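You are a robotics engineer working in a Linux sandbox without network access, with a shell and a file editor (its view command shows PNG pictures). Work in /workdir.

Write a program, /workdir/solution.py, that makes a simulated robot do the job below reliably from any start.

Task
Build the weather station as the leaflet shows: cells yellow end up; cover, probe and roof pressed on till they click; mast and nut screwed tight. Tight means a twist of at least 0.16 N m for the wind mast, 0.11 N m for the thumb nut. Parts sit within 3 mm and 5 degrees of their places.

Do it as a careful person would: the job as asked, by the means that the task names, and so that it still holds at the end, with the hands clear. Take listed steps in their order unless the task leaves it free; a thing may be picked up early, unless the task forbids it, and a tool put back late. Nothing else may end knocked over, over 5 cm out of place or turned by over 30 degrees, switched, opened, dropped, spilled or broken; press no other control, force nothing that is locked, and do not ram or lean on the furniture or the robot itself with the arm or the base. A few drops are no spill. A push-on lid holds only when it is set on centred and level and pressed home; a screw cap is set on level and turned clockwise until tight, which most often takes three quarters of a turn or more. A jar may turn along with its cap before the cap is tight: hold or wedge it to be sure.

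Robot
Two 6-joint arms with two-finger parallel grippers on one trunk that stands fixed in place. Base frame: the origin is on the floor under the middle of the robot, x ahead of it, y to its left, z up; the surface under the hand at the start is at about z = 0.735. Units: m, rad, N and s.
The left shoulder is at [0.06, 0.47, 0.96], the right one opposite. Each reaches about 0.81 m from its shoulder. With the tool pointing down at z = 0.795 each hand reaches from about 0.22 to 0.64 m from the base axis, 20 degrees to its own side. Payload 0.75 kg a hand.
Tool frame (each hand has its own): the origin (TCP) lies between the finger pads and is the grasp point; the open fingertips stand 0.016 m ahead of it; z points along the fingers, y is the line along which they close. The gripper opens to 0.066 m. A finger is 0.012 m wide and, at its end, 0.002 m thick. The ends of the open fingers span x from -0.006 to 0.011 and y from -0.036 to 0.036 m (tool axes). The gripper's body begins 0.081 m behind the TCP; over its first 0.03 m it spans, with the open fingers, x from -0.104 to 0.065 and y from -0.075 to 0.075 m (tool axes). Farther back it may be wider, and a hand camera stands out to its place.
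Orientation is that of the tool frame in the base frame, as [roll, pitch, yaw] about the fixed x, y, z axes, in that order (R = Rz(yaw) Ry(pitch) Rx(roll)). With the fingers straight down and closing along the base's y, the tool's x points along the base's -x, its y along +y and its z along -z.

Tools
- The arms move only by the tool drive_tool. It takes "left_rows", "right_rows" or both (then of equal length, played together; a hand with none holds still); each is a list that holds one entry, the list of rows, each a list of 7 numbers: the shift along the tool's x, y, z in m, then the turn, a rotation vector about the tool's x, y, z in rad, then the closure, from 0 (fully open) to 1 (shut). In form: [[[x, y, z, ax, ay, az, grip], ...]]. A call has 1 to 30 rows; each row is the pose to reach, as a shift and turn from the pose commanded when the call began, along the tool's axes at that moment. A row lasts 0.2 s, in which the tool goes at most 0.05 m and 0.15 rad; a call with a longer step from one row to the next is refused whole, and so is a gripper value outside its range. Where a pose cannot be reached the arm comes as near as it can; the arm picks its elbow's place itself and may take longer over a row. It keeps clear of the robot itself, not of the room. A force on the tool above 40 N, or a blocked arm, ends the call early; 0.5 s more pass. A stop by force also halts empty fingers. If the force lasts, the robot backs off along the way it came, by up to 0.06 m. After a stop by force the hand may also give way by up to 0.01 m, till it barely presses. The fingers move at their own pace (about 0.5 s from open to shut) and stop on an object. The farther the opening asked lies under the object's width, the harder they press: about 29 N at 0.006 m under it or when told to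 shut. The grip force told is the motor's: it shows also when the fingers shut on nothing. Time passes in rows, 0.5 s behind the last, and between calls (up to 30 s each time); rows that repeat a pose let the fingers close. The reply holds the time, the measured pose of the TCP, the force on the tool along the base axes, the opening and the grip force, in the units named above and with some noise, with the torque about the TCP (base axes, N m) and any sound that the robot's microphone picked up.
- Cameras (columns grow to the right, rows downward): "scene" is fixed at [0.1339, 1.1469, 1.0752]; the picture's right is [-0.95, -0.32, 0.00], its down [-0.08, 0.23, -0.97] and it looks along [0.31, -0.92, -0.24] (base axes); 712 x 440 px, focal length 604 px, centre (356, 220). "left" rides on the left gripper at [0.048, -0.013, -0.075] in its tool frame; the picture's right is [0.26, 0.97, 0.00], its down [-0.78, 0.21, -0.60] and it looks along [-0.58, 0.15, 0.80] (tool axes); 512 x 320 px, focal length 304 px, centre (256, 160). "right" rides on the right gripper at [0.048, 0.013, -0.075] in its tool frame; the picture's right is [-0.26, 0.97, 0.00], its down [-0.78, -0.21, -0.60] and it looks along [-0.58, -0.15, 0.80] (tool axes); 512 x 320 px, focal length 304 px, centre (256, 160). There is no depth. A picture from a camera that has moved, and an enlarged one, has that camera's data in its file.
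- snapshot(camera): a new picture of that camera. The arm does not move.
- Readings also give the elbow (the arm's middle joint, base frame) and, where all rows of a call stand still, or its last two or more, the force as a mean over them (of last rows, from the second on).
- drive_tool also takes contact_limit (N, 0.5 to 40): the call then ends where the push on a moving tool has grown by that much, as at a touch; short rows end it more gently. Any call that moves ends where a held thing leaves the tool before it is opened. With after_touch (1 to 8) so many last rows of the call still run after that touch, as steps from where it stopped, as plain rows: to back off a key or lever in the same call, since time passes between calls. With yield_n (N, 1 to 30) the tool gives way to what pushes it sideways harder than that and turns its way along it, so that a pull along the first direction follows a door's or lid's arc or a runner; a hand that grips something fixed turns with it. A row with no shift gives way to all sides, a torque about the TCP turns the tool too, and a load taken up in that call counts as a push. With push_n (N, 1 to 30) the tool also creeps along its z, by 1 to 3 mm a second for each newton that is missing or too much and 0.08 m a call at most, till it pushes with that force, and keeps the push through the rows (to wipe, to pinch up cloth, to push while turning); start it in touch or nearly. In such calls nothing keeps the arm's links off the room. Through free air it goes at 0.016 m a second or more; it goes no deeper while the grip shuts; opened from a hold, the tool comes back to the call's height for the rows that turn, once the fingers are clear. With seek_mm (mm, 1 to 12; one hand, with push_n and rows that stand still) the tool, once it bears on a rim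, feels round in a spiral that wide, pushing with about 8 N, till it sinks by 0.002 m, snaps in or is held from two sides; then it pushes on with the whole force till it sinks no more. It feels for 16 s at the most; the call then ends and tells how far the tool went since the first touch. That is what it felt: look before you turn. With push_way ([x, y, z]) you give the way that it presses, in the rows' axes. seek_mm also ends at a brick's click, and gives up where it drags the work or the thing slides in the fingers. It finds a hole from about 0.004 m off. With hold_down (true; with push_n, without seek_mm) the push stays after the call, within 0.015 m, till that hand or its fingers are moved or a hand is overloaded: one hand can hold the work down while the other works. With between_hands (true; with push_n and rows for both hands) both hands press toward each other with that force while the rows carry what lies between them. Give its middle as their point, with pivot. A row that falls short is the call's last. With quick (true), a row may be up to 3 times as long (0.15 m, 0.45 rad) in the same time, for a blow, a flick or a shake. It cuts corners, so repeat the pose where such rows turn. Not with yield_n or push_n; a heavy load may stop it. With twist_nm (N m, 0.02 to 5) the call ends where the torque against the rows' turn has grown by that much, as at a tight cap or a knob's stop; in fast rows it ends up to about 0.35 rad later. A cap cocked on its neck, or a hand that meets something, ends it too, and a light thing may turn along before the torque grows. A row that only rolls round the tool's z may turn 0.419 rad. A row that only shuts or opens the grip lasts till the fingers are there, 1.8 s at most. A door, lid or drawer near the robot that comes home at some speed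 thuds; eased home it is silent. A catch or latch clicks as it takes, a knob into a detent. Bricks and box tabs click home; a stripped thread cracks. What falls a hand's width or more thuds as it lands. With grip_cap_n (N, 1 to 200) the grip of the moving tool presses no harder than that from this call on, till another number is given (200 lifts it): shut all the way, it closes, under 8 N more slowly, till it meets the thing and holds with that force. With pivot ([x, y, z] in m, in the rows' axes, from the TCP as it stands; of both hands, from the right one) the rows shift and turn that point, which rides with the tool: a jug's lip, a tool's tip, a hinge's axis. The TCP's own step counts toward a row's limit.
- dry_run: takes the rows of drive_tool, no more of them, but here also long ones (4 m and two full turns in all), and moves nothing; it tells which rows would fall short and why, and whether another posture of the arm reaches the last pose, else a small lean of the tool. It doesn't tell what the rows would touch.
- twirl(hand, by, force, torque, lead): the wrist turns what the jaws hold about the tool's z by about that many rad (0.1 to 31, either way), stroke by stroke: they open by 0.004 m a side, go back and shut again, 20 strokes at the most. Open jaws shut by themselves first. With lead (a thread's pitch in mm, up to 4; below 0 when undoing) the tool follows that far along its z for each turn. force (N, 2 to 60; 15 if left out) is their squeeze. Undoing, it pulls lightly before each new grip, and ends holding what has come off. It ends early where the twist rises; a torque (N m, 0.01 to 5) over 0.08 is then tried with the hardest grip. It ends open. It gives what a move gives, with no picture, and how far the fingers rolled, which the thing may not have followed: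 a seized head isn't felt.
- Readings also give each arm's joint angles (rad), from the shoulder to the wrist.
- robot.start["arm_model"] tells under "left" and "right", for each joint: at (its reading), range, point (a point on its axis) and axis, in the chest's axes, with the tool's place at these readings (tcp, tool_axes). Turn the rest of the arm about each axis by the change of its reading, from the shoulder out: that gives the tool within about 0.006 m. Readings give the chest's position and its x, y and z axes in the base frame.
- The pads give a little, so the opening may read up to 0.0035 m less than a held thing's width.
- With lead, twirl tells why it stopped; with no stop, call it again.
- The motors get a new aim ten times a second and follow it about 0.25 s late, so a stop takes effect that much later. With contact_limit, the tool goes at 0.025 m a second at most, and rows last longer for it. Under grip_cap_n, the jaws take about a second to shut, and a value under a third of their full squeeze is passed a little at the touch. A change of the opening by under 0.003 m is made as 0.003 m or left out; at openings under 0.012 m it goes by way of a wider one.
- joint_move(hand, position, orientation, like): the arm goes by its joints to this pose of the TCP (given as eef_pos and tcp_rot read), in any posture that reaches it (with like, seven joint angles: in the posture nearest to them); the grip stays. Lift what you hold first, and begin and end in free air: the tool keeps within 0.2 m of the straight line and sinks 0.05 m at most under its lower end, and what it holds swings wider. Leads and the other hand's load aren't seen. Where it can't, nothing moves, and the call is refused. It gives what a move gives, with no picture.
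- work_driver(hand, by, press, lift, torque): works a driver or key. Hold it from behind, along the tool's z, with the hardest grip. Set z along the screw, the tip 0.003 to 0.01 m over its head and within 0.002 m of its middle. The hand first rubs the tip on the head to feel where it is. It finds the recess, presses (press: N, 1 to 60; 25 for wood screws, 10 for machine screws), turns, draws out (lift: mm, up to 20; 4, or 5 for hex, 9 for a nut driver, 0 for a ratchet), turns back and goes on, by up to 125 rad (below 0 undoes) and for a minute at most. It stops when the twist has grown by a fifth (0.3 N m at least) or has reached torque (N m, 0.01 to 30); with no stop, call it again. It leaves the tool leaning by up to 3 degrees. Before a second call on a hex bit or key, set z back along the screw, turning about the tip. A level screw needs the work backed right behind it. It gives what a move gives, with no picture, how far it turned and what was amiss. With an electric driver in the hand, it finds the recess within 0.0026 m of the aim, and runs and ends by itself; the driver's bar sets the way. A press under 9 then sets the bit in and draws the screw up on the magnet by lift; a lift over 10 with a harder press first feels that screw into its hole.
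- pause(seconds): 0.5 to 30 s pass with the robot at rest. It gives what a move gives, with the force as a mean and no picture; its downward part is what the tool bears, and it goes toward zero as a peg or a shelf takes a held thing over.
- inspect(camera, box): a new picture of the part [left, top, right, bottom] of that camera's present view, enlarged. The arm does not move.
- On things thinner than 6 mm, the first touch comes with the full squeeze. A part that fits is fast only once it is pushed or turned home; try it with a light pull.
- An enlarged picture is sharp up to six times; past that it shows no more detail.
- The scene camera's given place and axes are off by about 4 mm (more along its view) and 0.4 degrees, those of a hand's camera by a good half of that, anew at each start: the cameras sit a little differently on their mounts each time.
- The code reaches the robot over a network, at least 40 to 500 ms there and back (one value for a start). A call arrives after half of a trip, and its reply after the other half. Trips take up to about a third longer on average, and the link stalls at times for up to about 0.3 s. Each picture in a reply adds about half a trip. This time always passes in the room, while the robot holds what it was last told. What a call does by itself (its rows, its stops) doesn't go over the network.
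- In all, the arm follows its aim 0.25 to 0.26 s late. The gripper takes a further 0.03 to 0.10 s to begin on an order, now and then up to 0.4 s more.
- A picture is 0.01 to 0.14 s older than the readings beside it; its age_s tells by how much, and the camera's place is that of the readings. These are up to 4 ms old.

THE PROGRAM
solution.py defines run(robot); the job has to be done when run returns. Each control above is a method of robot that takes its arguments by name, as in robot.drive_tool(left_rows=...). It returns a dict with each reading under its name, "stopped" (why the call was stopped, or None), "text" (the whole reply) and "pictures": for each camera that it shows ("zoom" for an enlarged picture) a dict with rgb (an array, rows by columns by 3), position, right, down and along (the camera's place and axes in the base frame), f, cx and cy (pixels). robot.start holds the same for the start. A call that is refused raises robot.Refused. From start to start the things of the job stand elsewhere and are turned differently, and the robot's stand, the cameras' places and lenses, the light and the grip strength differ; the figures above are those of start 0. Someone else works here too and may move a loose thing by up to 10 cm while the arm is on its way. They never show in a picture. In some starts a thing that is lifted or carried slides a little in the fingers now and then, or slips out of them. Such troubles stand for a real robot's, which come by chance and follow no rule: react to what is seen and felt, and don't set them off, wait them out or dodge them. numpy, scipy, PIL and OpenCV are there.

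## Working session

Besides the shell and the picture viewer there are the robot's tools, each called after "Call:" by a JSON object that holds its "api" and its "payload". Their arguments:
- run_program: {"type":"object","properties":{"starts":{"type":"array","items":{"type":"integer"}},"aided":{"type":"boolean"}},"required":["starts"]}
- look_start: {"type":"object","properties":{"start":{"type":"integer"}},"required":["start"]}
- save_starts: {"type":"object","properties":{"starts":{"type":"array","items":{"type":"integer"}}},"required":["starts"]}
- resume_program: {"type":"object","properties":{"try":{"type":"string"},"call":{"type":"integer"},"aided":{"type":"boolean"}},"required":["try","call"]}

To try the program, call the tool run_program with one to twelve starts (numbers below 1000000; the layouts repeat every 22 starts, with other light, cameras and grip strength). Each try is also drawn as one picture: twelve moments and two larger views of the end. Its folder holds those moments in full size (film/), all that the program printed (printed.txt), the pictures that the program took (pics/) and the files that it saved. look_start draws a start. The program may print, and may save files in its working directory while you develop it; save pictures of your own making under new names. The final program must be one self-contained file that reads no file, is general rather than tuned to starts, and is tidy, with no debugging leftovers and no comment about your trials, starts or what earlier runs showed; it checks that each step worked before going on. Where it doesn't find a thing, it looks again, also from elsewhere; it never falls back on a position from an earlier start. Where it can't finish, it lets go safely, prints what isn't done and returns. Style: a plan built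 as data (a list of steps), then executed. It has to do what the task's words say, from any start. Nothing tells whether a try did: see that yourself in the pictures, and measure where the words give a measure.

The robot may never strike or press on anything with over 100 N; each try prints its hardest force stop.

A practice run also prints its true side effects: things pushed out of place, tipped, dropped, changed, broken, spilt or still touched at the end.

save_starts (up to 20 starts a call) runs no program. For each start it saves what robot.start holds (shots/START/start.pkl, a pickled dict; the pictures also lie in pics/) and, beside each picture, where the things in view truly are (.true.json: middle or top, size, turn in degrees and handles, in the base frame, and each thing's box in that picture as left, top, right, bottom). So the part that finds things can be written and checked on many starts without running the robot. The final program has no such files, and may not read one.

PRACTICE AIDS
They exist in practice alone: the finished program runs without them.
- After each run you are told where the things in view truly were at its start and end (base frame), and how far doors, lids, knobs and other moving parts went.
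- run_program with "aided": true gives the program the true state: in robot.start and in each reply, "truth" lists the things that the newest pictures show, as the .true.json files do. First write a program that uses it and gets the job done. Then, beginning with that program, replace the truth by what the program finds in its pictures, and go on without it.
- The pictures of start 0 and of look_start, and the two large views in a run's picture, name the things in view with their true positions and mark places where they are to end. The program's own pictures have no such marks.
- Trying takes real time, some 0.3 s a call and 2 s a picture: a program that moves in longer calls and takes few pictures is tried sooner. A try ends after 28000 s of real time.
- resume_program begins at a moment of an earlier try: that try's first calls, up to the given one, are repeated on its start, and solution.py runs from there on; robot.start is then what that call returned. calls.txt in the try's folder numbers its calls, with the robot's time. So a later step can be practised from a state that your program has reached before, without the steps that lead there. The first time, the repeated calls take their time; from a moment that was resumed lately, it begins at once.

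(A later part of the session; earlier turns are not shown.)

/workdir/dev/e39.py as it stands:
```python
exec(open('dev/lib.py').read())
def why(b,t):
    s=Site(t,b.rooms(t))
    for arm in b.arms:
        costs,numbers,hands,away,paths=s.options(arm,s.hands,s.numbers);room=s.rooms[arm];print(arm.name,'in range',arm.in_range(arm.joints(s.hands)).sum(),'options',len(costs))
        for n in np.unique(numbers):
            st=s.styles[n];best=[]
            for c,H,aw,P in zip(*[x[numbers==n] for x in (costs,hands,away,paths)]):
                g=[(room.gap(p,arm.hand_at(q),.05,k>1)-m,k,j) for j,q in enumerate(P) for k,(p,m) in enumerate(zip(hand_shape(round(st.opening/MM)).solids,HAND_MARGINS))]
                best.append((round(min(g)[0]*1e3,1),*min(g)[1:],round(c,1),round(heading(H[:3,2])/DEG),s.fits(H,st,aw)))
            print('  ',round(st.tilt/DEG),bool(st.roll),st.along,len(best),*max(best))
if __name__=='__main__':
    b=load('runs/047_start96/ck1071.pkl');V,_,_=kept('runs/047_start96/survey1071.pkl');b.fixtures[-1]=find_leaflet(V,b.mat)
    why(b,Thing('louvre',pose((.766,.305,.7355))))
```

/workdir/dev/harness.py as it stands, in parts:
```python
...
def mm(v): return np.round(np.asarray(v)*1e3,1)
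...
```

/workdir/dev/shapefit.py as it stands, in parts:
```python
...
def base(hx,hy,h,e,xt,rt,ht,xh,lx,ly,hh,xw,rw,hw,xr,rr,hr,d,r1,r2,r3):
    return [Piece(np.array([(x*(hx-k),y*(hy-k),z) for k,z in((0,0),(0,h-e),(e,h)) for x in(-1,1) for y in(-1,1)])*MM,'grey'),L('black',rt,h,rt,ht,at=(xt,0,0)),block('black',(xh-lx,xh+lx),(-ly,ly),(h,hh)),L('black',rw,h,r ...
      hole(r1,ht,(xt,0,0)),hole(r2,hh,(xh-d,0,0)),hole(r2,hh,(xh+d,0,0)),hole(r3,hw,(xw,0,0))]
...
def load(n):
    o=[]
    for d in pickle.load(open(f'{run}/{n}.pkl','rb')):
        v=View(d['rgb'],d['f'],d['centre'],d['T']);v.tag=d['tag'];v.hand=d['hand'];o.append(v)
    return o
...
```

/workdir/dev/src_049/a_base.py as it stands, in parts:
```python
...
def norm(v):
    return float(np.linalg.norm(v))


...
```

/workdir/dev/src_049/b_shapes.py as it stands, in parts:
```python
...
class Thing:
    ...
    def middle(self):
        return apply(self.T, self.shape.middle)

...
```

Call:
{"api": "run_program", "payload": {"starts": [20,21,112,113,114,116,117,123,124,126,140,141]}}

```text
start 20: the program ran to its end; ended at 3445 s after 1431 calls; force stops 0; side effects: none; picture: runs/049_start20/film.png
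truly, at the start (base frame, m): penlight cell middle [0.418, 0.201, 0.769], turned 148.0 degrees; penlight cell middle [0.576, 0.334, 0.769], turned 89.0 degrees; shield louvre middle [0.642, -0.062, 0.75], turned -8.0 degrees; shield louvre middle [0.443, 0.376, 0.75], turned -49.0 degrees; shield louvre middle [0.553, 0.418, 0.741], turned 41.0 degrees; shield louvre middle [0.519, 0.192, 0.75], turned 82.0 degrees; rain tube middle [0.394, -0.299, 0.779], turned -94.0 degrees; rain funnel middle [0.504, -0.349, 0.76], turned -100.0 degrees; cup rotor middle [0.522, -0.494, 0.756], turned 160.0 degrees; spacer ring middle [0.434, -0.352, 0.748], turned 65.0 degrees; wind vane middle [0.645, -0.226, 0.764], turned -90.0 degrees; cell cover middle [0.686, 0.29, 0.758], turned -25.0 degrees; temperature probe middle [0.63, 0.165, 0.786], turned -90.0 degrees; shield roof middle [0.45, 0.099, 0.753], turned -92.0 degrees; wind mast middle [0.54, -0.275, 0.834], turned -90.0 degrees; thumb nut middle [0.395, -0.245, 0.752], turned 176.0 degrees
truly, at the end (base frame, m): shield louvre middle [0.543, 0.057, 0.801], turned -131.0 degrees; shield louvre middle [0.543, 0.057, 0.814], turned 63.0 degrees; shield louvre middle [0.544, 0.057, 0.827], turned 71.0 degrees; shield louvre middle [0.543, 0.057, 0.788], turned 110.0 degrees; rain tube middle [0.54, -0.163, 0.805], turned 40.0 degrees; rain funnel middle [0.541, -0.162, 0.845], turned 166.0 degrees; cup rotor middle [0.551, -0.097, 0.885], turned -46.0 degrees; spacer ring middle [0.541, -0.088, 0.904], turned -164.0 degrees; wind vane middle [0.542, -0.094, 0.928], turned -81.0 degrees; cell cover middle [0.542, -0.018, 0.798], turned 89.0 degrees; shield roof middle [0.543, 0.057, 0.844], turned -153.0 degrees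; wind mast middle [0.542, -0.088, 0.856], turned -164.0 degrees; thumb nut middle [0.542, -0.088, 0.941], turned -32.0 degrees
ALL DONE

start 21: the program ran to its end; ended at 4200 s after 1862 calls; force stops 0; side effects: none; picture: runs/049_start21/film.png
truly, at the start (base frame, m): penlight cell middle [0.644, 0.167, 0.769], turned -1.0 degrees; penlight cell middle [0.471, 0.245, 0.769], turned -95.0 degrees; shield louvre middle [0.679, 0.269, 0.75], turned 87.0 degrees; shield louvre middle [0.413, 0.434, 0.749], turned -155.0 degrees; shield louvre middle [0.409, 0.093, 0.75], turned 150.0 degrees; shield louvre middle [0.55, 0.26, 0.75], turned 157.0 degrees; rain tube middle [0.587, -0.469, 0.77], turned 72.0 degrees; rain funnel middle [0.499, -0.298, 0.76], turned 103.0 degrees; cup rotor middle [0.393, -0.483, 0.75], turned -91.0 degrees; spacer ring middle [0.411, -0.28, 0.748], turned -114.0 degrees; wind vane middle [0.681, -0.303, 0.764], turned 168.0 degrees; cell cover middle [0.38, 0.264, 0.756], turned -106.0 degrees; temperature probe middle [0.63, 0.215, 0.786], turned -90.0 degrees; shield roof middle [0.52, 0.465, 0.744], turned 68.0 degrees; wind mast middle [0.54, -0.225, 0.834], turned -90.0 degrees; thumb nut middle [0.444, -0.178, 0.752], turned -46.0 degrees
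truly, at the end (base frame, m): shield louvre middle [0.539, 0.101, 0.814], turned 81.0 degrees; shield louvre middle [0.539, 0.101, 0.827], turned 32.0 degrees; shield louvre middle [0.539, 0.102, 0.788], turned 177.0 degrees; shield louvre middle [0.539, 0.101, 0.801], turned 55.0 degrees; rain tube middle [0.539, -0.118, 0.805], turned 155.0 degrees; rain funnel middle [0.54, -0.118, 0.845], turned 23.0 degrees; cup rotor middle [0.545, -0.032, 0.885], turned 62.0 degrees; spacer ring middle [0.538, -0.044, 0.904], turned 109.0 degrees; wind vane middle [0.534, -0.048, 0.928], turned -137.0 degrees; cell cover middle [0.539, 0.026, 0.798], turned 90.0 degrees; shield roof middle [0.539, 0.101, 0.844], turned -69.0 degrees; wind mast middle [0.539, -0.044, 0.856], turned -116.0 degrees; thumb nut middle [0.539, -0.044, 0.941], turned -87.0 degrees
cover: the cover is not where it was
ALL DONE

start 112: the program ran to its end; ended at 3160 s after 1305 calls; force stops 0; side effects: none; picture: runs/049_start112/film.png
truly, at the start (base frame, m): penlight cell middle [0.688, 0.356, 0.769], turned -11.0 degrees; penlight cell middle [0.526, 0.564, 0.76], turned 20.0 degrees; shield louvre middle [0.436, 0.295, 0.75], turned -105.0 degrees; shield louvre middle [0.393, 0.416, 0.75], turned -166.0 degrees; shield louvre middle [0.435, 0.192, 0.75], turned -101.0 degrees; shield louvre middle [0.395, 0.113, 0.75], turned -8.0 degrees; rain tube middle [0.413, 0.005, 0.779], turned -129.0 degrees; rain funnel middle [0.474, -0.16, 0.76], turned -101.0 degrees; cup rotor middle [0.649, -0.34, 0.752], turned 10.0 degrees; spacer ring middle [0.49, -0.365, 0.739], turned 108.0 degrees; wind vane middle [0.615, -0.229, 0.764], turned -10.0 degrees; cell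 cover middle [0.582, 0.314, 0.758], turned 98.0 degrees; temperature probe middle [0.63, 0.315, 0.786], turned -90.0 degrees; shield roof middle [0.665, 0.54, 0.751], turned -112.0 degrees; wind mast middle [0.54, -0.125, 0.834], turned -90.0 degrees; thumb nut middle [0.51, -0.29, 0.752], turned 70.0 degrees
truly, at the end (base frame, m): shield louvre middle [0.541, 0.21, 0.801], turned 115.0 degrees; shield louvre middle [0.541, 0.21, 0.827], turned 4.0 degrees; shield louvre middle [0.541, 0.21, 0.788], turned 35.0 degrees; shield louvre middle [0.541, 0.21, 0.814], turned 77.0 degrees; rain tube middle [0.537, -0.01, 0.805], turned -71.0 degrees; rain funnel middle [0.537, -0.009, 0.845], turned -3.0 degrees; cup rotor middle [0.542, 0.077, 0.885], turned 70.0 degrees; spacer ring middle [0.538, 0.065, 0.904], turned 68.0 degrees; wind vane middle [0.543, 0.069, 0.928], turned 41.0 degrees; cell cover middle [0.539, 0.135, 0.798], turned 90.0 degrees; shield roof middle [0.54, 0.21, 0.844], turned -170.0 degrees; wind mast middle [0.538, 0.065, 0.856], turned -32.0 degrees; thumb nut middle [0.538, 0.065, 0.941], turned 52.0 degrees
funnel: the funnel is not where it was
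ALL DONE

start 113: the program ran to its end; ended at 3289 s after 1415 calls; force stops 1, the hardest at 42 N; side effects: none; picture: runs/049_start113/film.png
truly, at the start (base frame, m): penlight cell middle [0.518, 0.328, 0.769], turned -157.0 degrees; penlight cell middle [0.474, 0.366, 0.769], turned -62.0 degrees; shield louvre middle [0.447, 0.087, 0.75], turned -163.0 degrees; shield louvre middle [0.418, 0.461, 0.75], turned 91.0 degrees; shield louvre middle [0.601, 0.455, 0.75], turned 52.0 degrees; shield louvre middle [0.446, 0.201, 0.75], turned 16.0 degrees; rain tube middle [0.479, -0.199, 0.779], turned 137.0 degrees; rain funnel middle [0.494, -0.323, 0.76], turned -20.0 degrees; cup rotor middle [0.691, -0.322, 0.759], turned 17.0 degrees; spacer ring middle [0.588, -0.214, 0.748], turned 78.0 degrees; wind vane middle [0.645, -0.126, 0.764], turned -90.0 degrees; cell cover middle [0.692, 0.418, 0.758], turned -114.0 degrees; temperature probe middle [0.63, 0.265, 0.786], turned -90.0 degrees; shield roof middle [0.492, 0.474, 0.753], turned -70.0 degrees; wind mast middle [0.54, -0.175, 0.834], turned -90.0 degrees; thumb nut middle [0.509, -0.417, 0.743], turned -78.0 degrees
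truly, at the end (base frame, m): shield louvre middle [0.541, 0.159, 0.827], turned -167.0 degrees; shield louvre middle [0.541, 0.159, 0.814], turned 78.0 degrees; rain tube middle [0.541, -0.061, 0.805], turned -135.0 degrees; rain funnel middle [0.541, -0.061, 0.845], turned -74.0 degrees; cup rotor middle [0.554, 0.013, 0.885], turned -5.0 degrees; spacer ring middle [0.541, 0.014, 0.904], turned 125.0 degrees; wind vane middle [0.539, 0.009, 0.928], turned -112.0 degrees; cell cover middle [0.541, 0.084, 0.798], turned 91.0 degrees; shield roof middle [0.541, 0.159, 0.844], turned 111.0 degrees; wind mast middle [0.541, 0.014, 0.856], turned 9.0 degrees; thumb nut middle [0.541, 0.014, 0.941], turned -107.0 degrees
funnel: the funnel is not where it was
funnel: the right arm fell short: stopped in row 2 (right hand): the force on the tool passed its limit at 42 N (the readings are from after the stop); the commanded pose is now the measured one
ALL DONE

start 114: the program ran to its end; ended at 3223 s after 1429 calls; force stops 0; side effects: none; picture: runs/049_start114/film.png
truly, at the start (base frame, m): penlight cell middle [0.485, 0.273, 0.769], turned 28.0 degrees; penlight cell middle [0.587, 0.407, 0.769], turned -37.0 degrees; shield louvre middle [0.547, 0.329, 0.75], turned -29.0 degrees; shield louvre middle [0.291, 0.334, 0.741], turned 93.0 degrees; shield louvre middle [0.696, 0.394, 0.749], turned 1.0 degrees; shield louvre middle [0.694, 0.512, 0.741], turned -90.0 degrees; rain tube middle [0.463, -0.415, 0.77], turned 144.0 degrees; rain funnel middle [0.439, 0.023, 0.76], turned -65.0 degrees; cup rotor middle [0.674, -0.362, 0.759], turned 34.0 degrees; spacer ring middle [0.476, -0.308, 0.748], turned -170.0 degrees;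 wind vane middle [0.641, 0.072, 0.764], turned 86.0 degrees; cell cover middle [0.53, 0.519, 0.749], turned -121.0 degrees; temperature probe middle [0.63, 0.265, 0.786], turned -90.0 degrees; shield roof middle [0.526, 0.417, 0.753], turned 148.0 degrees; wind mast middle [0.54, -0.175, 0.834], turned -90.0 degrees; thumb nut middle [0.548, -0.319, 0.752], turned -66.0 degrees
truly, at the end (base frame, m): shield louvre middle [0.535, 0.157, 0.788], turned -27.0 degrees; shield louvre middle [0.535, 0.157, 0.814], turned -121.0 degrees; shield louvre middle [0.535, 0.157, 0.801], turned -77.0 degrees; shield louvre middle [0.535, 0.157, 0.827], turned -98.0 degrees; rain tube middle [0.543, -0.061, 0.805], turned -69.0 degrees; rain funnel middle [0.543, -0.061, 0.845], turned -74.0 degrees; cup rotor middle [0.538, 0.026, 0.885], turned 102.0 degrees; spacer ring middle [0.541, 0.013, 0.904], turned 148.0 degrees; wind vane middle [0.542, 0.019, 0.928], turned 75.0 degrees; cell cover middle [0.538, 0.083, 0.798], turned 92.0 degrees; shield roof middle [0.535, 0.158, 0.844], turned -116.0 degrees; wind mast middle [0.54, 0.013, 0.856], turned -153.0 degrees; thumb nut middle [0.54, 0.013, 0.941], turned 28.0 degrees
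ALL DONE

start 116: the program ran to its end; ended at 3086 s after 1573 calls; force stops 0; side effects: none; picture: runs/049_start116/film.png
truly, at the start (base frame, m): penlight cell middle [0.581, 0.279, 0.769], turned -155.0 degrees; penlight cell middle [0.527, 0.367, 0.769], turned -132.0 degrees; shield louvre middle [0.516, 0.283, 0.75], turned -96.0 degrees; shield louvre middle [0.373, 0.446, 0.747], turned -100.0 degrees; shield louvre middle [0.692, 0.327, 0.75], turned 176.0 degrees; shield louvre middle [0.591, 0.517, 0.741], turned 165.0 degrees; rain tube middle [0.549, -0.415, 0.77], turned -21.0 degrees; rain funnel middle [0.408, -0.413, 0.751], turned 66.0 degrees; cup rotor middle [0.683, -0.351, 0.759], turned -88.0 degrees; spacer ring middle [0.632, -0.196, 0.748], turned 88.0 degrees; wind vane middle [0.426, 0.038, 0.764], turned -117.0 degrees; cell cover middle [0.671, 0.443, 0.758], turned 173.0 degrees; temperature probe middle [0.63, 0.265, 0.786], turned -90.0 degrees; shield roof middle [0.392, 0.25, 0.753], turned 37.0 degrees; wind mast middle [0.54, -0.175, 0.834], turned -90.0 degrees; thumb nut middle [0.479, -0.292, 0.752], turned -27.0 degrees
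truly, at the end (base frame, m): shield louvre middle [0.54, 0.16, 0.788], turned -74.0 degrees; shield louvre middle [0.54, 0.16, 0.801], turned -4.0 degrees; shield louvre middle [0.782, 0.326, 0.741], turned -179.0 degrees; shield louvre middle [0.541, 0.16, 0.814], turned 66.0 degrees; rain tube middle [0.549, -0.415, 0.77], turned -21.0 degrees; rain funnel middle [0.408, -0.413, 0.751], turned 66.0 degrees; cup rotor middle [0.683, -0.351, 0.759], turned -88.0 degrees; spacer ring middle [0.632, -0.196, 0.748], turned 88.0 degrees; wind vane middle [0.426, 0.038, 0.764], turned -117.0 degrees; cell cover middle [0.54, 0.085, 0.798], turned 90.0 degrees; temperature probe middle [0.54, 0.161, 0.808], turned -68.0 degrees; shield roof middle [0.392, 0.25, 0.753], turned 37.0 degrees; wind mast middle [0.54, -0.175, 0.834], turned -90.0 degrees; thumb nut middle [0.479, -0.292, 0.752], turned -27.0 degrees
louvre: the louvre is not where it was
louvre: no hand can bring the louvre to its place
louvre: no hand can bring the louvre to its place
louvre: no hand can bring the louvre to its place
louvre: no hand can bring the louvre to its place
louvre: no hand can bring the louvre to its place
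louvre: no hand can bring the louvre to its place
louvre: no hand can bring the louvre to its place
louvre: no hand can bring the louvre to its place
louvre: no hand can bring the louvre to its place
louvre: no hand can bring the louvre to its place
louvre: no hand can bring the louvre to its place
louvre: no hand can bring the louvre to its place
GAVE UP louvre

start 117: the program ran to its end; ended at 3013 s after 1193 calls; force stops 0; side effects: none; picture: runs/049_start117/film.png
truly, at the start (base frame, m): penlight cell middle [0.451, 0.255, 0.769], turned 147.0 degrees; penlight cell middle [0.574, 0.383, 0.769], turned 103.0 degrees; shield louvre middle [0.432, 0.312, 0.75], turned 6.0 degrees; shield louvre middle [0.378, 0.412, 0.748], turned 115.0 degrees; shield louvre middle [0.438, 0.075, 0.75], turned -63.0 degrees; shield louvre middle [0.556, 0.294, 0.75], turned -151.0 degrees; rain tube middle [0.394, -0.178, 0.779], turned -122.0 degrees; rain funnel middle [0.494, -0.408, 0.751], turned 12.0 degrees; cup rotor middle [0.692, -0.404, 0.752], turned -114.0 degrees; spacer ring middle [0.444, -0.247, 0.748], turned 145.0 degrees; wind vane middle [0.645, -0.126, 0.764], turned -90.0 degrees; cell cover middle [0.574, 0.488, 0.757], turned -176.0 degrees; temperature probe middle [0.63, 0.265, 0.786], turned -90.0 degrees; shield roof middle [0.659, 0.458, 0.753], turned 135.0 degrees; wind mast middle [0.54, -0.175, 0.834], turned -90.0 degrees; thumb nut middle [0.57, -0.224, 0.752], turned 141.0 degrees
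truly, at the end (base frame, m): shield louvre middle [0.538, 0.163, 0.814], turned 112.0 degrees; shield louvre middle [0.538, 0.163, 0.827], turned -158.0 degrees; shield louvre middle [0.538, 0.163, 0.788], turned -88.0 degrees; shield louvre middle [0.538, 0.164, 0.801], turned -111.0 degrees; rain tube middle [0.534, -0.057, 0.805], turned -9.0 degrees; rain funnel middle [0.534, -0.057, 0.845], turned 148.0 degrees; cup rotor middle [0.545, 0.008, 0.885], turned -44.0 degrees; spacer ring middle [0.535, 0.018, 0.904], turned -89.0 degrees; wind vane middle [0.533, 0.013, 0.928], turned -115.0 degrees; cell cover middle [0.537, 0.088, 0.798], turned 89.0 degrees; shield roof middle [0.538, 0.163, 0.844], turned 105.0 degrees; wind mast middle [0.535, 0.018, 0.856], turned -31.0 degrees; thumb nut middle [0.535, 0.018, 0.941], turned 126.0 degrees
ALL DONE

start 123: the program ran to its end; ended at 3011 s after 1280 calls; force stops 0; side effects: none; picture: runs/049_start123/film.png
truly, at the start (base frame, m): penlight cell middle [0.662, 0.328, 0.769], turned 26.0 degrees; penlight cell middle [0.588, 0.547, 0.76], turned 76.0 degrees; shield louvre middle [0.641, 0.186, 0.75], turned 29.0 degrees; shield louvre middle [0.295, 0.473, 0.741], turned 114.0 degrees; shield louvre middle [0.388, 0.064, 0.75], turned 2.0 degrees; shield louvre middle [0.448, 0.232, 0.75], turned -32.0 degrees; rain tube middle [0.432, -0.068, 0.779], turned -113.0 degrees; rain funnel middle [0.357, -0.178, 0.753], turned 15.0 degrees; cup rotor middle [0.579, -0.346, 0.756], turned -107.0 degrees; spacer ring middle [0.59, -0.148, 0.748], turned 177.0 degrees; wind vane middle [0.645, -0.076, 0.764], turned -90.0 degrees; cell cover middle [0.54, 0.345, 0.758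], turned -62.0 degrees; temperature probe middle [0.63, 0.315, 0.786], turned -90.0 degrees; shield roof middle [0.44, 0.57, 0.744], turned 78.0 degrees; wind mast middle [0.54, -0.125, 0.834], turned -90.0 degrees; thumb nut middle [0.508, -0.228, 0.752], turned 67.0 degrees
truly, at the end (base frame, m): shield louvre middle [0.54, 0.21, 0.801], turned -10.0 degrees; shield louvre middle [0.54, 0.21, 0.827], turned -77.0 degrees; shield louvre middle [0.54, 0.21, 0.814], turned 133.0 degrees; shield louvre middle [0.54, 0.21, 0.788], turned 77.0 degrees; rain tube middle [0.539, -0.01, 0.805], turned -68.0 degrees; rain funnel middle [0.539, -0.009, 0.845], turned -158.0 degrees; cup rotor middle [0.551, 0.071, 0.885], turned 27.0 degrees; spacer ring middle [0.539, 0.065, 0.904], turned 93.0 degrees; wind vane middle [0.534, 0.061, 0.928], turned -139.0 degrees; cell cover middle [0.539, 0.135, 0.798], turned 90.0 degrees; shield roof middle [0.54, 0.21, 0.844], turned 153.0 degrees; wind mast middle [0.539, 0.065, 0.856], turned -134.0 degrees; thumb nut middle [0.539, 0.065, 0.941], turned 166.0 degrees
ring: the ring is not where it was
ALL DONE

start 124: the program ran to its end; ended at 3720 s after 1337 calls; force stops 0; side effects: none; picture: runs/049_start124/film.png
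truly, at the start (base frame, m): penlight cell middle [0.357, 0.191, 0.742], turned 90.0 degrees; penlight cell middle [0.569, 0.26, 0.769], turned -165.0 degrees; shield louvre middle [0.404, -0.103, 0.75], turned -93.0 degrees; shield louvre middle [0.323, 0.267, 0.741], turned -68.0 degrees; shield louvre middle [0.584, 0.324, 0.75], turned 129.0 degrees; shield louvre middle [0.578, 0.417, 0.741], turned -179.0 degrees; rain tube middle [0.428, -0.229, 0.779], turned 134.0 degrees; rain funnel middle [0.429, -0.296, 0.76], turned 10.0 degrees; cup rotor middle [0.618, -0.442, 0.759], turned 45.0 degrees; spacer ring middle [0.483, -0.393, 0.748], turned -156.0 degrees; wind vane middle [0.645, -0.226, 0.764], turned -90.0 degrees; cell cover middle [0.701, 0.26, 0.756], turned 96.0 degrees; temperature probe middle [0.63, 0.165, 0.786], turned -90.0 degrees; shield roof middle [0.453, 0.194, 0.753], turned 156.0 degrees; wind mast middle [0.54, -0.275, 0.834], turned -90.0 degrees; thumb nut middle [0.455, -0.472, 0.752], turned 157.0 degrees
truly, at the end (base frame, m): shield louvre middle [0.543, 0.06, 0.788], turned -94.0 degrees; shield louvre middle [0.543, 0.06, 0.814], turned 50.0 degrees; shield louvre middle [0.543, 0.06, 0.801], turned 134.0 degrees; shield louvre middle [0.543, 0.06, 0.827], turned -139.0 degrees; rain tube middle [0.542, -0.159, 0.805], turned 11.0 degrees; rain funnel middle [0.543, -0.16, 0.845], turned -105.0 degrees; cup rotor middle [0.552, -0.076, 0.885], turned 44.0 degrees; spacer ring middle [0.542, -0.085, 0.904], turned 3.0 degrees; wind vane middle [0.541, -0.091, 0.928], turned -96.0 degrees; cell cover middle [0.542, -0.015, 0.798], turned 91.0 degrees; shield roof middle [0.543, 0.06, 0.844], turned -156.0 degrees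; wind mast middle [0.542, -0.085, 0.856], turned -132.0 degrees; thumb nut middle [0.542, -0.085, 0.941], turned 128.0 degrees
ALL DONE

start 126: the program ran to its end; ended at 3572 s after 1391 calls; force stops 0; side effects: none; picture: runs/049_start126/film.png
truly, at the start (base frame, m): penlight cell middle [0.529, 0.261, 0.769], turned 137.0 degrees; penlight cell middle [0.538, 0.357, 0.769], turned 121.0 degrees; shield louvre middle [0.626, 0.334, 0.75], turned -175.0 degrees; shield louvre middle [0.478, 0.336, 0.75], turned -82.0 degrees; shield louvre middle [0.498, -0.007, 0.75], turned 18.0 degrees; shield louvre middle [0.629, 0.235, 0.75], turned -175.0 degrees; rain tube middle [0.461, 0.096, 0.779], turned 95.0 degrees; rain funnel middle [0.456, -0.115, 0.76], turned -63.0 degrees; cup rotor middle [0.745, -0.42, 0.759], turned -56.0 degrees; spacer ring middle [0.507, -0.334, 0.748], turned 69.0 degrees; wind vane middle [0.695, -0.176, 0.764], turned -90.0 degrees; cell cover middle [0.738, 0.453, 0.754], turned 72.0 degrees; temperature probe middle [0.68, 0.215, 0.786], turned -90.0 degrees; shield roof middle [0.627, 0.455, 0.749], turned 12.0 degrees; wind mast middle [0.59, -0.225, 0.834], turned -90.0 degrees; thumb nut middle [0.465, -0.407, 0.752], turned 135.0 degrees
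truly, at the end (base frame, m): shield louvre middle [0.592, 0.109, 0.814], turned -151.0 degrees; shield louvre middle [0.591, 0.109, 0.827], turned 24.0 degrees; shield louvre middle [0.591, 0.109, 0.801], turned 3.0 degrees; shield louvre middle [0.591, 0.109, 0.788], turned 122.0 degrees; rain tube middle [0.59, -0.111, 0.805], turned 39.0 degrees; rain funnel middle [0.59, -0.111, 0.845], turned -141.0 degrees; cup rotor middle [0.603, -0.04, 0.885], turned -17.0 degrees; spacer ring middle [0.59, -0.036, 0.904], turned 7.0 degrees; wind vane middle [0.59, -0.042, 0.928], turned -91.0 degrees; cell cover middle [0.591, 0.034, 0.798], turned 90.0 degrees; temperature probe middle [0.591, 0.109, 0.808], turned -82.0 degrees; shield roof middle [0.592, 0.109, 0.844], turned -87.0 degrees; wind mast middle [0.59, -0.036, 0.856], turned -149.0 degrees; thumb nut middle [0.59, -0.036, 0.941], turned 68.0 degrees
louvre: the station is not where it was
ALL DONE

start 140: the program ran to its end; ended at 4118 s after 1593 calls; force stops 0; side effects: none; picture: runs/049_start140/film.png
truly, at the start (base frame, m): penlight cell middle [0.43, 0.253, 0.769], turned 114.0 degrees; penlight cell middle [0.59, 0.397, 0.769], turned -95.0 degrees; shield louvre middle [0.499, 0.471, 0.75], turned -7.0 degrees; shield louvre middle [0.392, 0.373, 0.75], turned 107.0 degrees; shield louvre middle [0.684, 0.504, 0.746], turned 178.0 degrees; shield louvre middle [0.694, 0.376, 0.75], turned 161.0 degrees; rain tube middle [0.442, -0.128, 0.779], turned 31.0 degrees; rain funnel middle [0.541, -0.244, 0.76], turned 75.0 degrees; cup rotor middle [0.463, -0.419, 0.752], turned -138.0 degrees; spacer ring middle [0.416, -0.191, 0.748], turned -125.0 degrees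; wind vane middle [0.634, 0.037, 0.764], turned 79.0 degrees; cell cover middle [0.585, 0.51, 0.754], turned 157.0 degrees; temperature probe middle [0.63, 0.265, 0.786], turned -90.0 degrees; shield roof middle [0.526, 0.26, 0.753], turned -112.0 degrees; wind mast middle [0.54, -0.175, 0.834], turned -90.0 degrees; thumb nut middle [0.456, -0.289, 0.752], turned 54.0 degrees
truly, at the end (base frame, m): shield louvre middle [0.536, 0.155, 0.814], turned 179.0 degrees; shield louvre middle [0.537, 0.154, 0.788], turned -73.0 degrees; shield louvre middle [0.536, 0.155, 0.827], turned 43.0 degrees; shield louvre middle [0.536, 0.155, 0.801], turned 101.0 degrees; rain tube middle [0.55, -0.065, 0.805], turned 97.0 degrees; rain funnel middle [0.55, -0.064, 0.845], turned 58.0 degrees; cup rotor middle [0.557, 0.005, 0.885], turned -22.0 degrees; spacer ring middle [0.545, 0.01, 0.904], turned -77.0 degrees; wind vane middle [0.547, 0.015, 0.928], turned 77.0 degrees; cell cover middle [0.541, 0.08, 0.798], turned 92.0 degrees; shield roof middle [0.537, 0.155, 0.844], turned -64.0 degrees; wind mast middle [0.545, 0.01, 0.856], turned -158.0 degrees; thumb nut middle [0.545, 0.01, 0.941], turned 14.0 degrees
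ALL DONE

start 141: the program ran to its end; ended at 3559 s after 1552 calls; force stops 0; side effects: none; picture: runs/049_start141/film.png
truly, at the start (base frame, m): penlight cell middle [0.594, 0.364, 0.769], turned -168.0 degrees; penlight cell middle [0.567, 0.556, 0.76], turned 43.0 degrees; shield louvre middle [0.401, 0.282, 0.75], turned 49.0 degrees; shield louvre middle [0.321, 0.447, 0.741], turned 107.0 degrees; shield louvre middle [0.626, 0.068, 0.75], turned -4.0 degrees; shield louvre middle [0.518, 0.402, 0.75], turned 46.0 degrees; rain tube middle [0.602, -0.362, 0.77], turned -51.0 degrees; rain funnel middle [0.632, -0.13, 0.76], turned 115.0 degrees; cup rotor middle [0.678, -0.239, 0.759], turned 80.0 degrees; spacer ring middle [0.459, -0.347, 0.739], turned 21.0 degrees; wind vane middle [0.417, 0.067, 0.764], turned 124.0 degrees; cell cover middle [0.678, 0.52, 0.758], turned -120.0 degrees; temperature probe middle [0.63, 0.315, 0.786], turned -90.0 degrees; shield roof middle [0.463, 0.522, 0.753], turned -156.0 degrees; wind mast middle [0.54, -0.125, 0.834], turned -90.0 degrees; thumb nut middle [0.469, -0.21, 0.752], turned -122.0 degrees
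truly, at the end (base frame, m): shield louvre middle [0.539, 0.214, 0.788], turned -113.0 degrees; shield louvre middle [0.539, 0.214, 0.827], turned -175.0 degrees; shield louvre middle [0.539, 0.214, 0.814], turned 111.0 degrees; shield louvre middle [0.54, 0.214, 0.801], turned 136.0 degrees; rain tube middle [0.549, -0.006, 0.805], turned -87.0 degrees; rain funnel middle [0.548, -0.006, 0.845], turned 54.0 degrees; cup rotor middle [0.545, 0.082, 0.885], turned 90.0 degrees; spacer ring middle [0.545, 0.069, 0.904], turned -15.0 degrees; wind vane middle [0.546, 0.075, 0.928], turned 77.0 degrees; cell cover middle [0.542, 0.139, 0.798], turned 92.0 degrees; shield roof middle [0.539, 0.214, 0.844], turned -82.0 degrees; wind mast middle [0.545, 0.069, 0.856], turned -130.0 degrees; thumb nut middle [0.545, 0.069, 0.941], turned -50.0 degrees
louvre: no hand can bring the louvre to its place
ALL DONE
```

```bash
cd /workdir; for s in 113 126 141 21; do echo "=== $s"; grep -vE "swoop|  low|trials" runs/049_start$s/log.txt | grep -B7 -A9 TROUBLE | cut -c1-190; done
```

```text
=== 113
  scale 0.26 -0.13
  scale 4.42 4.40
== checkpoint 580 done tube real=2053 cpu=111 sim=1399
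#### step 10 funnel
examine funnel [0.67 0.68 0.67 0.67 0.66 0.66] [-0.3 -0.5  0.1]mm [0.1 0.3 1.9]deg [ 491.6 -323.3  760.6] 0.04
hold right 20.00 Style(tilt=0.3490658503988659, roll=0, span=52, low=21, azimuth=None, along=None, endwise=False) 0.14 direct
pre (0.0, 0) 0.00 [0. 0. 0.]mm [-0.  0. -0.]deg
TROUBLE funnel the funnel is not where it was
base [0.2, 0.72]
leaflet (0.46846846846846846, 260) [-16.1   4.3   0. ]mm [ 0.  -0.   2.3]deg
stock 6 {} []
== checkpoint 674 stock real=2186 cpu=126 sim=1558
examine funnel [0.75 0.76 0.76 0.77 0.77 0.76] [-1.1 -0.1  0.6]mm [0.6 0.6 0.3]deg [ 559.  -322.3  761.1] 0.06
hold right 20.00 Style(tilt=0.3490658503988659, roll=0, span=52, low=21, azimuth=None, along=None, endwise=False) 0.16 direct
pre (0.9594594594594594, 71) 0.75 [0.5 1.2 0.2]mm [-0.1 -0.   0. ]deg
shut 50.80 52 [-1.2 -0.1 -0.7]mm [-0.1 -0.1 -0.2]deg
  track 0.82 base [-1.2  1.1  0. ]mm [-0. -0.  0.]deg slips [0.1 0.4] [-0.7  0.8] [1.5 0.2]
--
lowered True False [-1.1  0.8 -0.7]
  track 0.86 base [ 1.5  1.3 -0. ]mm [ 0.  -0.  -0.1]deg slips [-0.  -1.7] [-0.7 -2.5]
check funnel 0.85 [-0.4  0.5  2.4] 0.45
hold right 28.00 Style(tilt=0.4886921905584123, roll=0, span=52, low=21, azimuth=None, along=None, endwise=False) 0.32 direct
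pre (0.9090909090909091, 60) 0.81 [-0.7 -1.6 -1.6]mm [ 0.  -0.1 -0. ]deg
shut 49.50 52 [ 0.3  0.2 -0.5]mm [ 0.  -0.  -0.2]deg
  [731] {} stopped in row 2 (right hand): the force on the tool passed its limit at 42 N (the readings are from after the stop); the commanded pose is now the measured one stopped in row 2 (
TROUBLE funnel the right arm fell short: stopped in row 2 (right hand): the force on the tool passed its limit at 42 N (the readings are from after the stop); the commanded pose is now the m
down [-0.9  0.3 -3. ]mm [-0.5 -0.1  0.6]deg
base [0.15, 0.75]
leaflet (0.47294938917975565, 271) [-18.4   4.    0. ]mm [0.  0.  2.3]deg
stock 6 {} []
== checkpoint 830 stock real=2525 cpu=146 sim=1886
examine funnel [0.81 0.81 0.81 0.81 0.8  0.81] [ 0.5 -1.3  0.6]mm [-0.   0.  -0.7]deg [ 432.7 -230.7  760.8] 0.04
hold right 20.00 Style(tilt=0.3490658503988659, roll=0, span=52, low=21, azimuth=None, along=None, endwise=False) 0.14 direct
pre (0.44285714285714284, 31) 0.35 [ 0.   1.8 -2.2]mm [ 0.1  0.  -0. ]deg
shut 50.50 52 [ 0.7 -0.3  0.3]mm [-0.  -0.2 -0.2]deg
=== 126
pre (0.9791666666666666, 94) 0.83 [0.4 1.  0.6]mm [ 0. -0.  0.]deg
shut 50.80 52 [-1.5 -0.1 -0.5]mm [-0.1  0.  -0.1]deg
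  track 0.67 base [ 0.1 -0.3 -0. ]mm [0.  0.  0.4]deg slips [-1.2  0.3] [-1.3  2.2] [-2.4  0.2]
measure (0.768361581920904, 136) 0.56 (0.7126436781609196, 124) in hand [-1.1 -2.1  0.6]mm [-0.5 -0.4  0.7]deg
aligned True [ 1.  -0.5 40. ]
lowered True False [ 0.1  1.  -0.7]
  track 0.32 base [ 2.7 -1.6 -0. ]mm [ 0.   0.  -0.8]deg slips [-1.3 -2.5] [ 0.7 -4.1]
TROUBLE louvre the station is not where it was
base [0.16, 0.65]
leaflet (0.46471600688468157, 270) [-0.3 -0.5  0. ]mm [-0.  -0.  -0.2]deg
stock 9 {} [('rotor', np.float64(0.45))]
== checkpoint 562 stock real=1981 cpu=99 sim=1433
  track 0.54 base [-0.4  1.8  0. ]mm [ 0.   0.  -0.1]deg slips [-2.7 -1.3] [0.3 3.1]
check louvre 0.77 [-0.2 -0.3 -0.1] 0.42
== checkpoint 569 done louvre real=2017 cpu=105 sim=1476
#### step 7 louvre
examine louvre [0.84 0.84 0.84 0.84 0.84 0.84] [-0.7  0.6 -1.3]mm [-0.6  2.3  1.8]deg [473.3 339.8 751.3] 0.03
=== 141
aligned True [-0.5 -1.2 37.9]
lowered True False [-0.2  0.4  0.4]
  track 0.82 base [0.  0.1 0. ]mm [-0. -0. -0.]deg slips [0.7 0.9] [ 0.7 -0.5]
check louvre 0.85 [-0.2  0.7 -0.2] 0.17
== checkpoint 674 done louvre real=2120 cpu=137 sim=1494
#### step 7 louvre
examine louvre [0.27 0.35 0.35 0.22 0.35 0.34] [-0.1 -0.7  4. ]mm [ 3.7 -1.  -0.2]deg [323.4 446.3 742.9] 179.99
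TROUBLE louvre no hand can bring the louvre to its place
base [0.22, 0.8]
leaflet (0.2922794117647059, 159) [-14.5   4.6   0. ]mm [ 0.  -0.  -0.6]deg
stock 9 {} []
== checkpoint 764 stock real=2244 cpu=154 sim=1635
examine louvre [0.5  0.76 0.75 0.75 0.49 0.75] [ 1.1  0.  -3.1]mm [ 6.1 -3.3  4.2]deg [324.1 446.5 741.5] 0.03
hold left 20.00 Style(tilt=0.3490658503988659, roll=0, span=52, low=2, azimuth=None, along=None, endwise=False) 0.55 direct
pre (0.9545454545454546, 105) 0.82 [ 0.5 -0.  -0.2]mm [ 0. -0.  0.]deg
shut 50.80 52 [-1.1 -1.   0.3]mm [ 0.1  0.1 -0.5]deg
  track 0.82 base [-0.2  0.  -0. ]mm [ 0.   0.  -0.4]deg slips [-0.1  0.8] [0.2 0.5] [ 0.1 -0.7]
=== 21
hold left -14.00 Style(tilt=-0.24434609527920614, roll=0, span=46.6, low=0, azimuth=90, along=27, endwise=False) 0.16 [0.33 0.19 0.75]
pre (0.9753086419753086, 79) 0.96 [-1.2 -0.5  0.1]mm [ 0.1  0.  -0.2]deg
shut 45.50 46.60 [-0.2 -0.3 -0.2]mm [-0.1 -0.1  0.1]deg
down [-0.2  0.6 -1.3]mm [-0.   0.1  0.1]deg
examine cover [0.79 0.79 0.79 0.79 0.79 0.79] [-0.1  0.5 -1.4]mm [-0.   0.  -0.4]deg [340.3 209.8 749.4] 89.99
hold left 42.00 Style(tilt=0.7330382858376184, roll=0, span=46.6, low=0, azimuth=90, along=27, endwise=False) 0.60 direct
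pre (0.0, 0) 0.00 [0. 0. 0.]mm [0. 0. 0.]deg
TROUBLE cover the cover is not where it was
base [0.27, 0.71]
leaflet (0.4110929853181077, 252) [4.1 4.8 0. ]mm [0.  0.  1.1]deg
stock 14 {} [('rotor', np.float64(0.31))]
== checkpoint 299 stock real=872 cpu=75 sim=626
examine cover [0.92 0.92 0.92 0.92 0.92 0.92] [ 0.1  0.  -0.2]mm [ 0.7 -1.  -0.4]deg [268.1 168.1 749.5] 89.99
hold left 52.00 Style(tilt=0.9075712110370514, roll=0, span=46.6, low=35.5, azimuth=90, along=None, endwise=False) 0.76 direct
pre (0.9811320754716981, 52) 0.92 [ 0.1 -0.5  0.3]mm [0.  0.  0.1]deg
shut 45.50 46.60 [-0.6  0.4  0.3]mm [ 0.   0.1 -0.1]deg
  track 0.73 base [-1.2  2.9  0. ]mm [-0.  -0.  -0.1]deg slips [-0.6  0. ] [-1.6 -0.4] [0. 0.]
```

View /workdir/runs/049_start116/film.png

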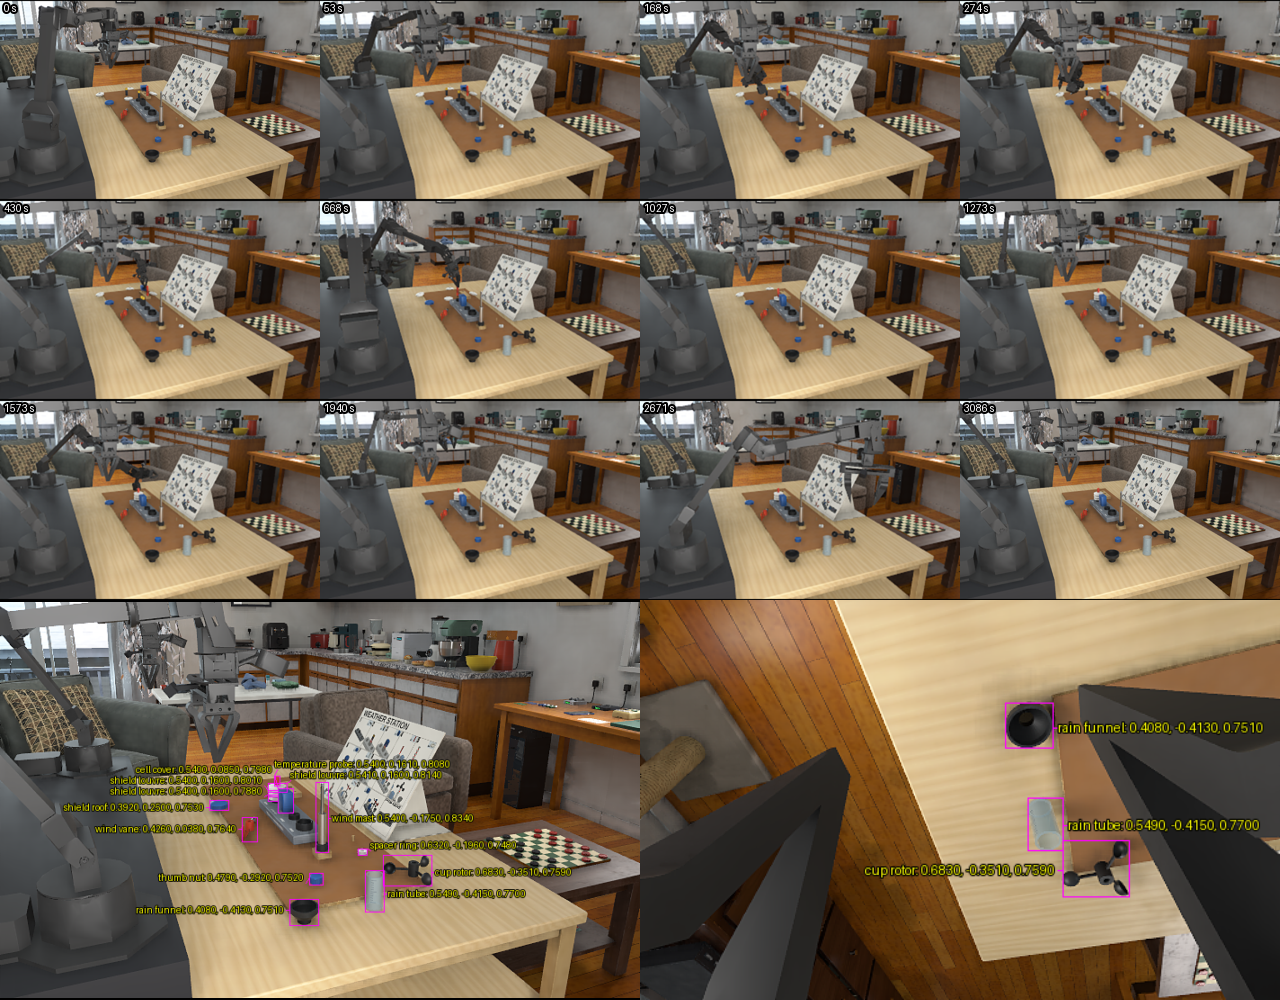

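```bash
cd /workdir && export OMP_NUM_THREADS=1 OPENBLAS_NUM_THREADS=1 && grep -h "^check funnel" runs/04[4-9]_*/log.txt | sed 's/.*\[//; s/\].*//' | awk '{printf "%s ", $3}'; echo;  grep -h "^check tube" runs/04[4-9]_*/log.txt | sed 's/.*\[//; s/\].*//' | awk '{printf "%s ", $3}'; echo; sed -n 128,178p src/a_base.py; ls runs/049_start116/ck*; cat > dev/e51.py <<'E'
exec(open('dev/plan2.py').read())
exec(open('dev/e39.py').read().split('if __name__')[0].split('\n',1)[1])
b=load(sorted(glob.glob('runs/049_start116/ck1???.pkl'))[0]);t=[x for x in b.loose if x.kind=='louvre'][0];print(mm(t.T[:3,3]),mm(b.base.T[:3,3]),[(x.kind,mm(x.middle[:2]).round().tolist()) for x in b.loose+b.fixtures if norm(x.middle-t.middle)<.3])
why(b,t)
E
python3 dev/e51.py
```

```text
2.6 -0.7 0.5 2.5 2.1 1.4 2.7 0.9 0.2 -0.2 0.5 0.4 3.2 2. -0.3 0.7 2. 0.6 0.3 -0.4 1.7 0.8 0.2 1.2 0.7 0.7 1.6 1.8 1.5 -0.8 0.9 0.7 2. 1.7 2.2 1.3 1. 1.1 1.3 1. 0.2 0. 1.7 0.4 0.5 0.9 0.4 1.3 1.1 0.9 2.4 2. 1. 2.1 -0.6 0.8 2.2 1. -0.7 0.9 0.8 
0.4 0.5 0.3 0.4 0.5 0.4 0.3 0.7 0.3 0.6 0.3 0.6 0.3 0.4 0.4 0.7 0.6 0.5 0.4 0.5 0.3 0.5 0.3 0.5 0.4 0.3 0.5 0.6 0.9 0.3 0.7 0.5 0.9 0.8 0.5 0.5 0.4 0.8 0.5 1.1 0.6 0.5 0.4 0.6 0.7 0.4 0.6 0.3 0.5 0.4 0.1 0.6 0.6 0.4 0.2 0.4 
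    S[..., 0, 1], S[..., 0, 2], S[..., 1, 2] = -v[..., 2], v[..., 1], -v[..., 0]
    return S - np.swapaxes(S, -1, -2)


# ---------------------------------------------------------------- kinematics

PEDESTAL, UPPER_ARM, FOREARM, WRIST, ELBOW_OFFSET = 0.127, 0.30594, 0.3, 0.1997, 0.1974
# The part of each joint's range that is used; it keeps off the singular postures.
JOINT_LOW = np.array([-1.75, -1.2, 0.30, -2.3, 0.20, -2.95])
JOINT_HIGH = np.array([1.75, 1.19, 2.7, 2.3, 2.12, 2.95])
FULL_OPENING = 0.066


def arm_points(shoulder, q):
    """Elbow, wrist centre and forearm axes at joint angles q."""
    A, upper, fore = rot_z(q[0]), q[1] + ELBOW_OFFSET, q[1] + q[2]
    elbow = shoulder + UPPER_ARM * A @ [math.sin(upper), 0, math.cos(upper)]
    wrist = elbow + FOREARM * A @ [math.sin(fore), 0, math.cos(fore)]
    return elbow, wrist, A @ rot_y(fore)


def forward(shoulder, q):
    _, wrist, R = arm_points(shoulder, q)
    R = R @ rot_z(q[3]) @ rot_y(q[4]) @ rot_z(q[5])
    return pose(wrist + WRIST * R[:, 2], R)


def inverse(shoulder, T):
    """Elbow-up joint angles for one pose or an array of them; beyond its reach the arm comes out straight."""
    x, y, z = np.moveaxis(T[..., :3, 3] - WRIST * T[..., :3, 2] - shoulder, -1, 0)
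    out, base = np.hypot(x, y), np.arctan2(y, x)
    span = np.hypot(out, z)
    bend = np.arccos(np.minimum((UPPER_ARM ** 2 + span ** 2 - FOREARM ** 2) / (2 * UPPER_ARM * span), 1))
    upper = np.arctan2(out, z) - bend
    fore = np.arctan2(out - UPPER_ARM * np.sin(upper), z - UPPER_ARM * np.cos(upper))
    (cb, cf), (sb, sf) = np.cos([base, fore]), np.sin([base, fore])
    ex, ey, ez = np.moveaxis(T[..., :3, :3], (-2, -1), (0, 1))
    ahead = cb * ex + sb * ey
    u, v, w = cf * ahead[2] - sf * ez[2], cb * ey[2] - sb * ex[2], sf * ahead + cf * ez
    return np.stack([base, upper - ELBOW_OFFSET, fore - upper + ELBOW_OFFSET,
                     np.arctan2(v, u), np.arctan2(np.hypot(u, v), w[2]), np.arctan2(w[1], -w[0])], -1)


def joint_margin(q):
    return np.minimum(q - JOINT_LOW, JOINT_HIGH - q).min(-1)


def camera_pose(picture):
    axes = np.array([picture["right"], picture["down"], picture["along"]], float).T
    u, _, vt = np.linalg.svd(axes)
    return pose(picture["position"], u @ vt)
runs/049_start116/ck1010.pkl
runs/049_start116/ck1103.pkl
runs/049_start116/ck1195.pkl
runs/049_start116/ck1289.pkl
runs/049_start116/ck133.pkl
runs/049_start116/ck1381.pkl
runs/049_start116/ck1474.pkl
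runs/049_start116/ck1565.pkl
runs/049_start116/ck181.pkl
runs/049_start116/ck265.pkl
runs/049_start116/ck318.pkl
runs/049_start116/ck368.pkl
runs/049_start116/ck462.pkl
runs/049_start116/ck508.pkl
runs/049_start116/ck553.pkl
runs/049_start116/ck643.pkl
runs/049_start116/ck735.pkl
runs/049_start116/ck826.pkl
runs/049_start116/ck87.pkl
runs/049_start116/ck919.pkl
[784.1 326.7 737.2] [541.5  50.4 745.2] [('louvre', [784.0, 327.0]), ('rack', [632.0, 315.0]), ('leaflet', [802.0, 66.0])]
left in range 0 options 0
right in range 0 options 0
```

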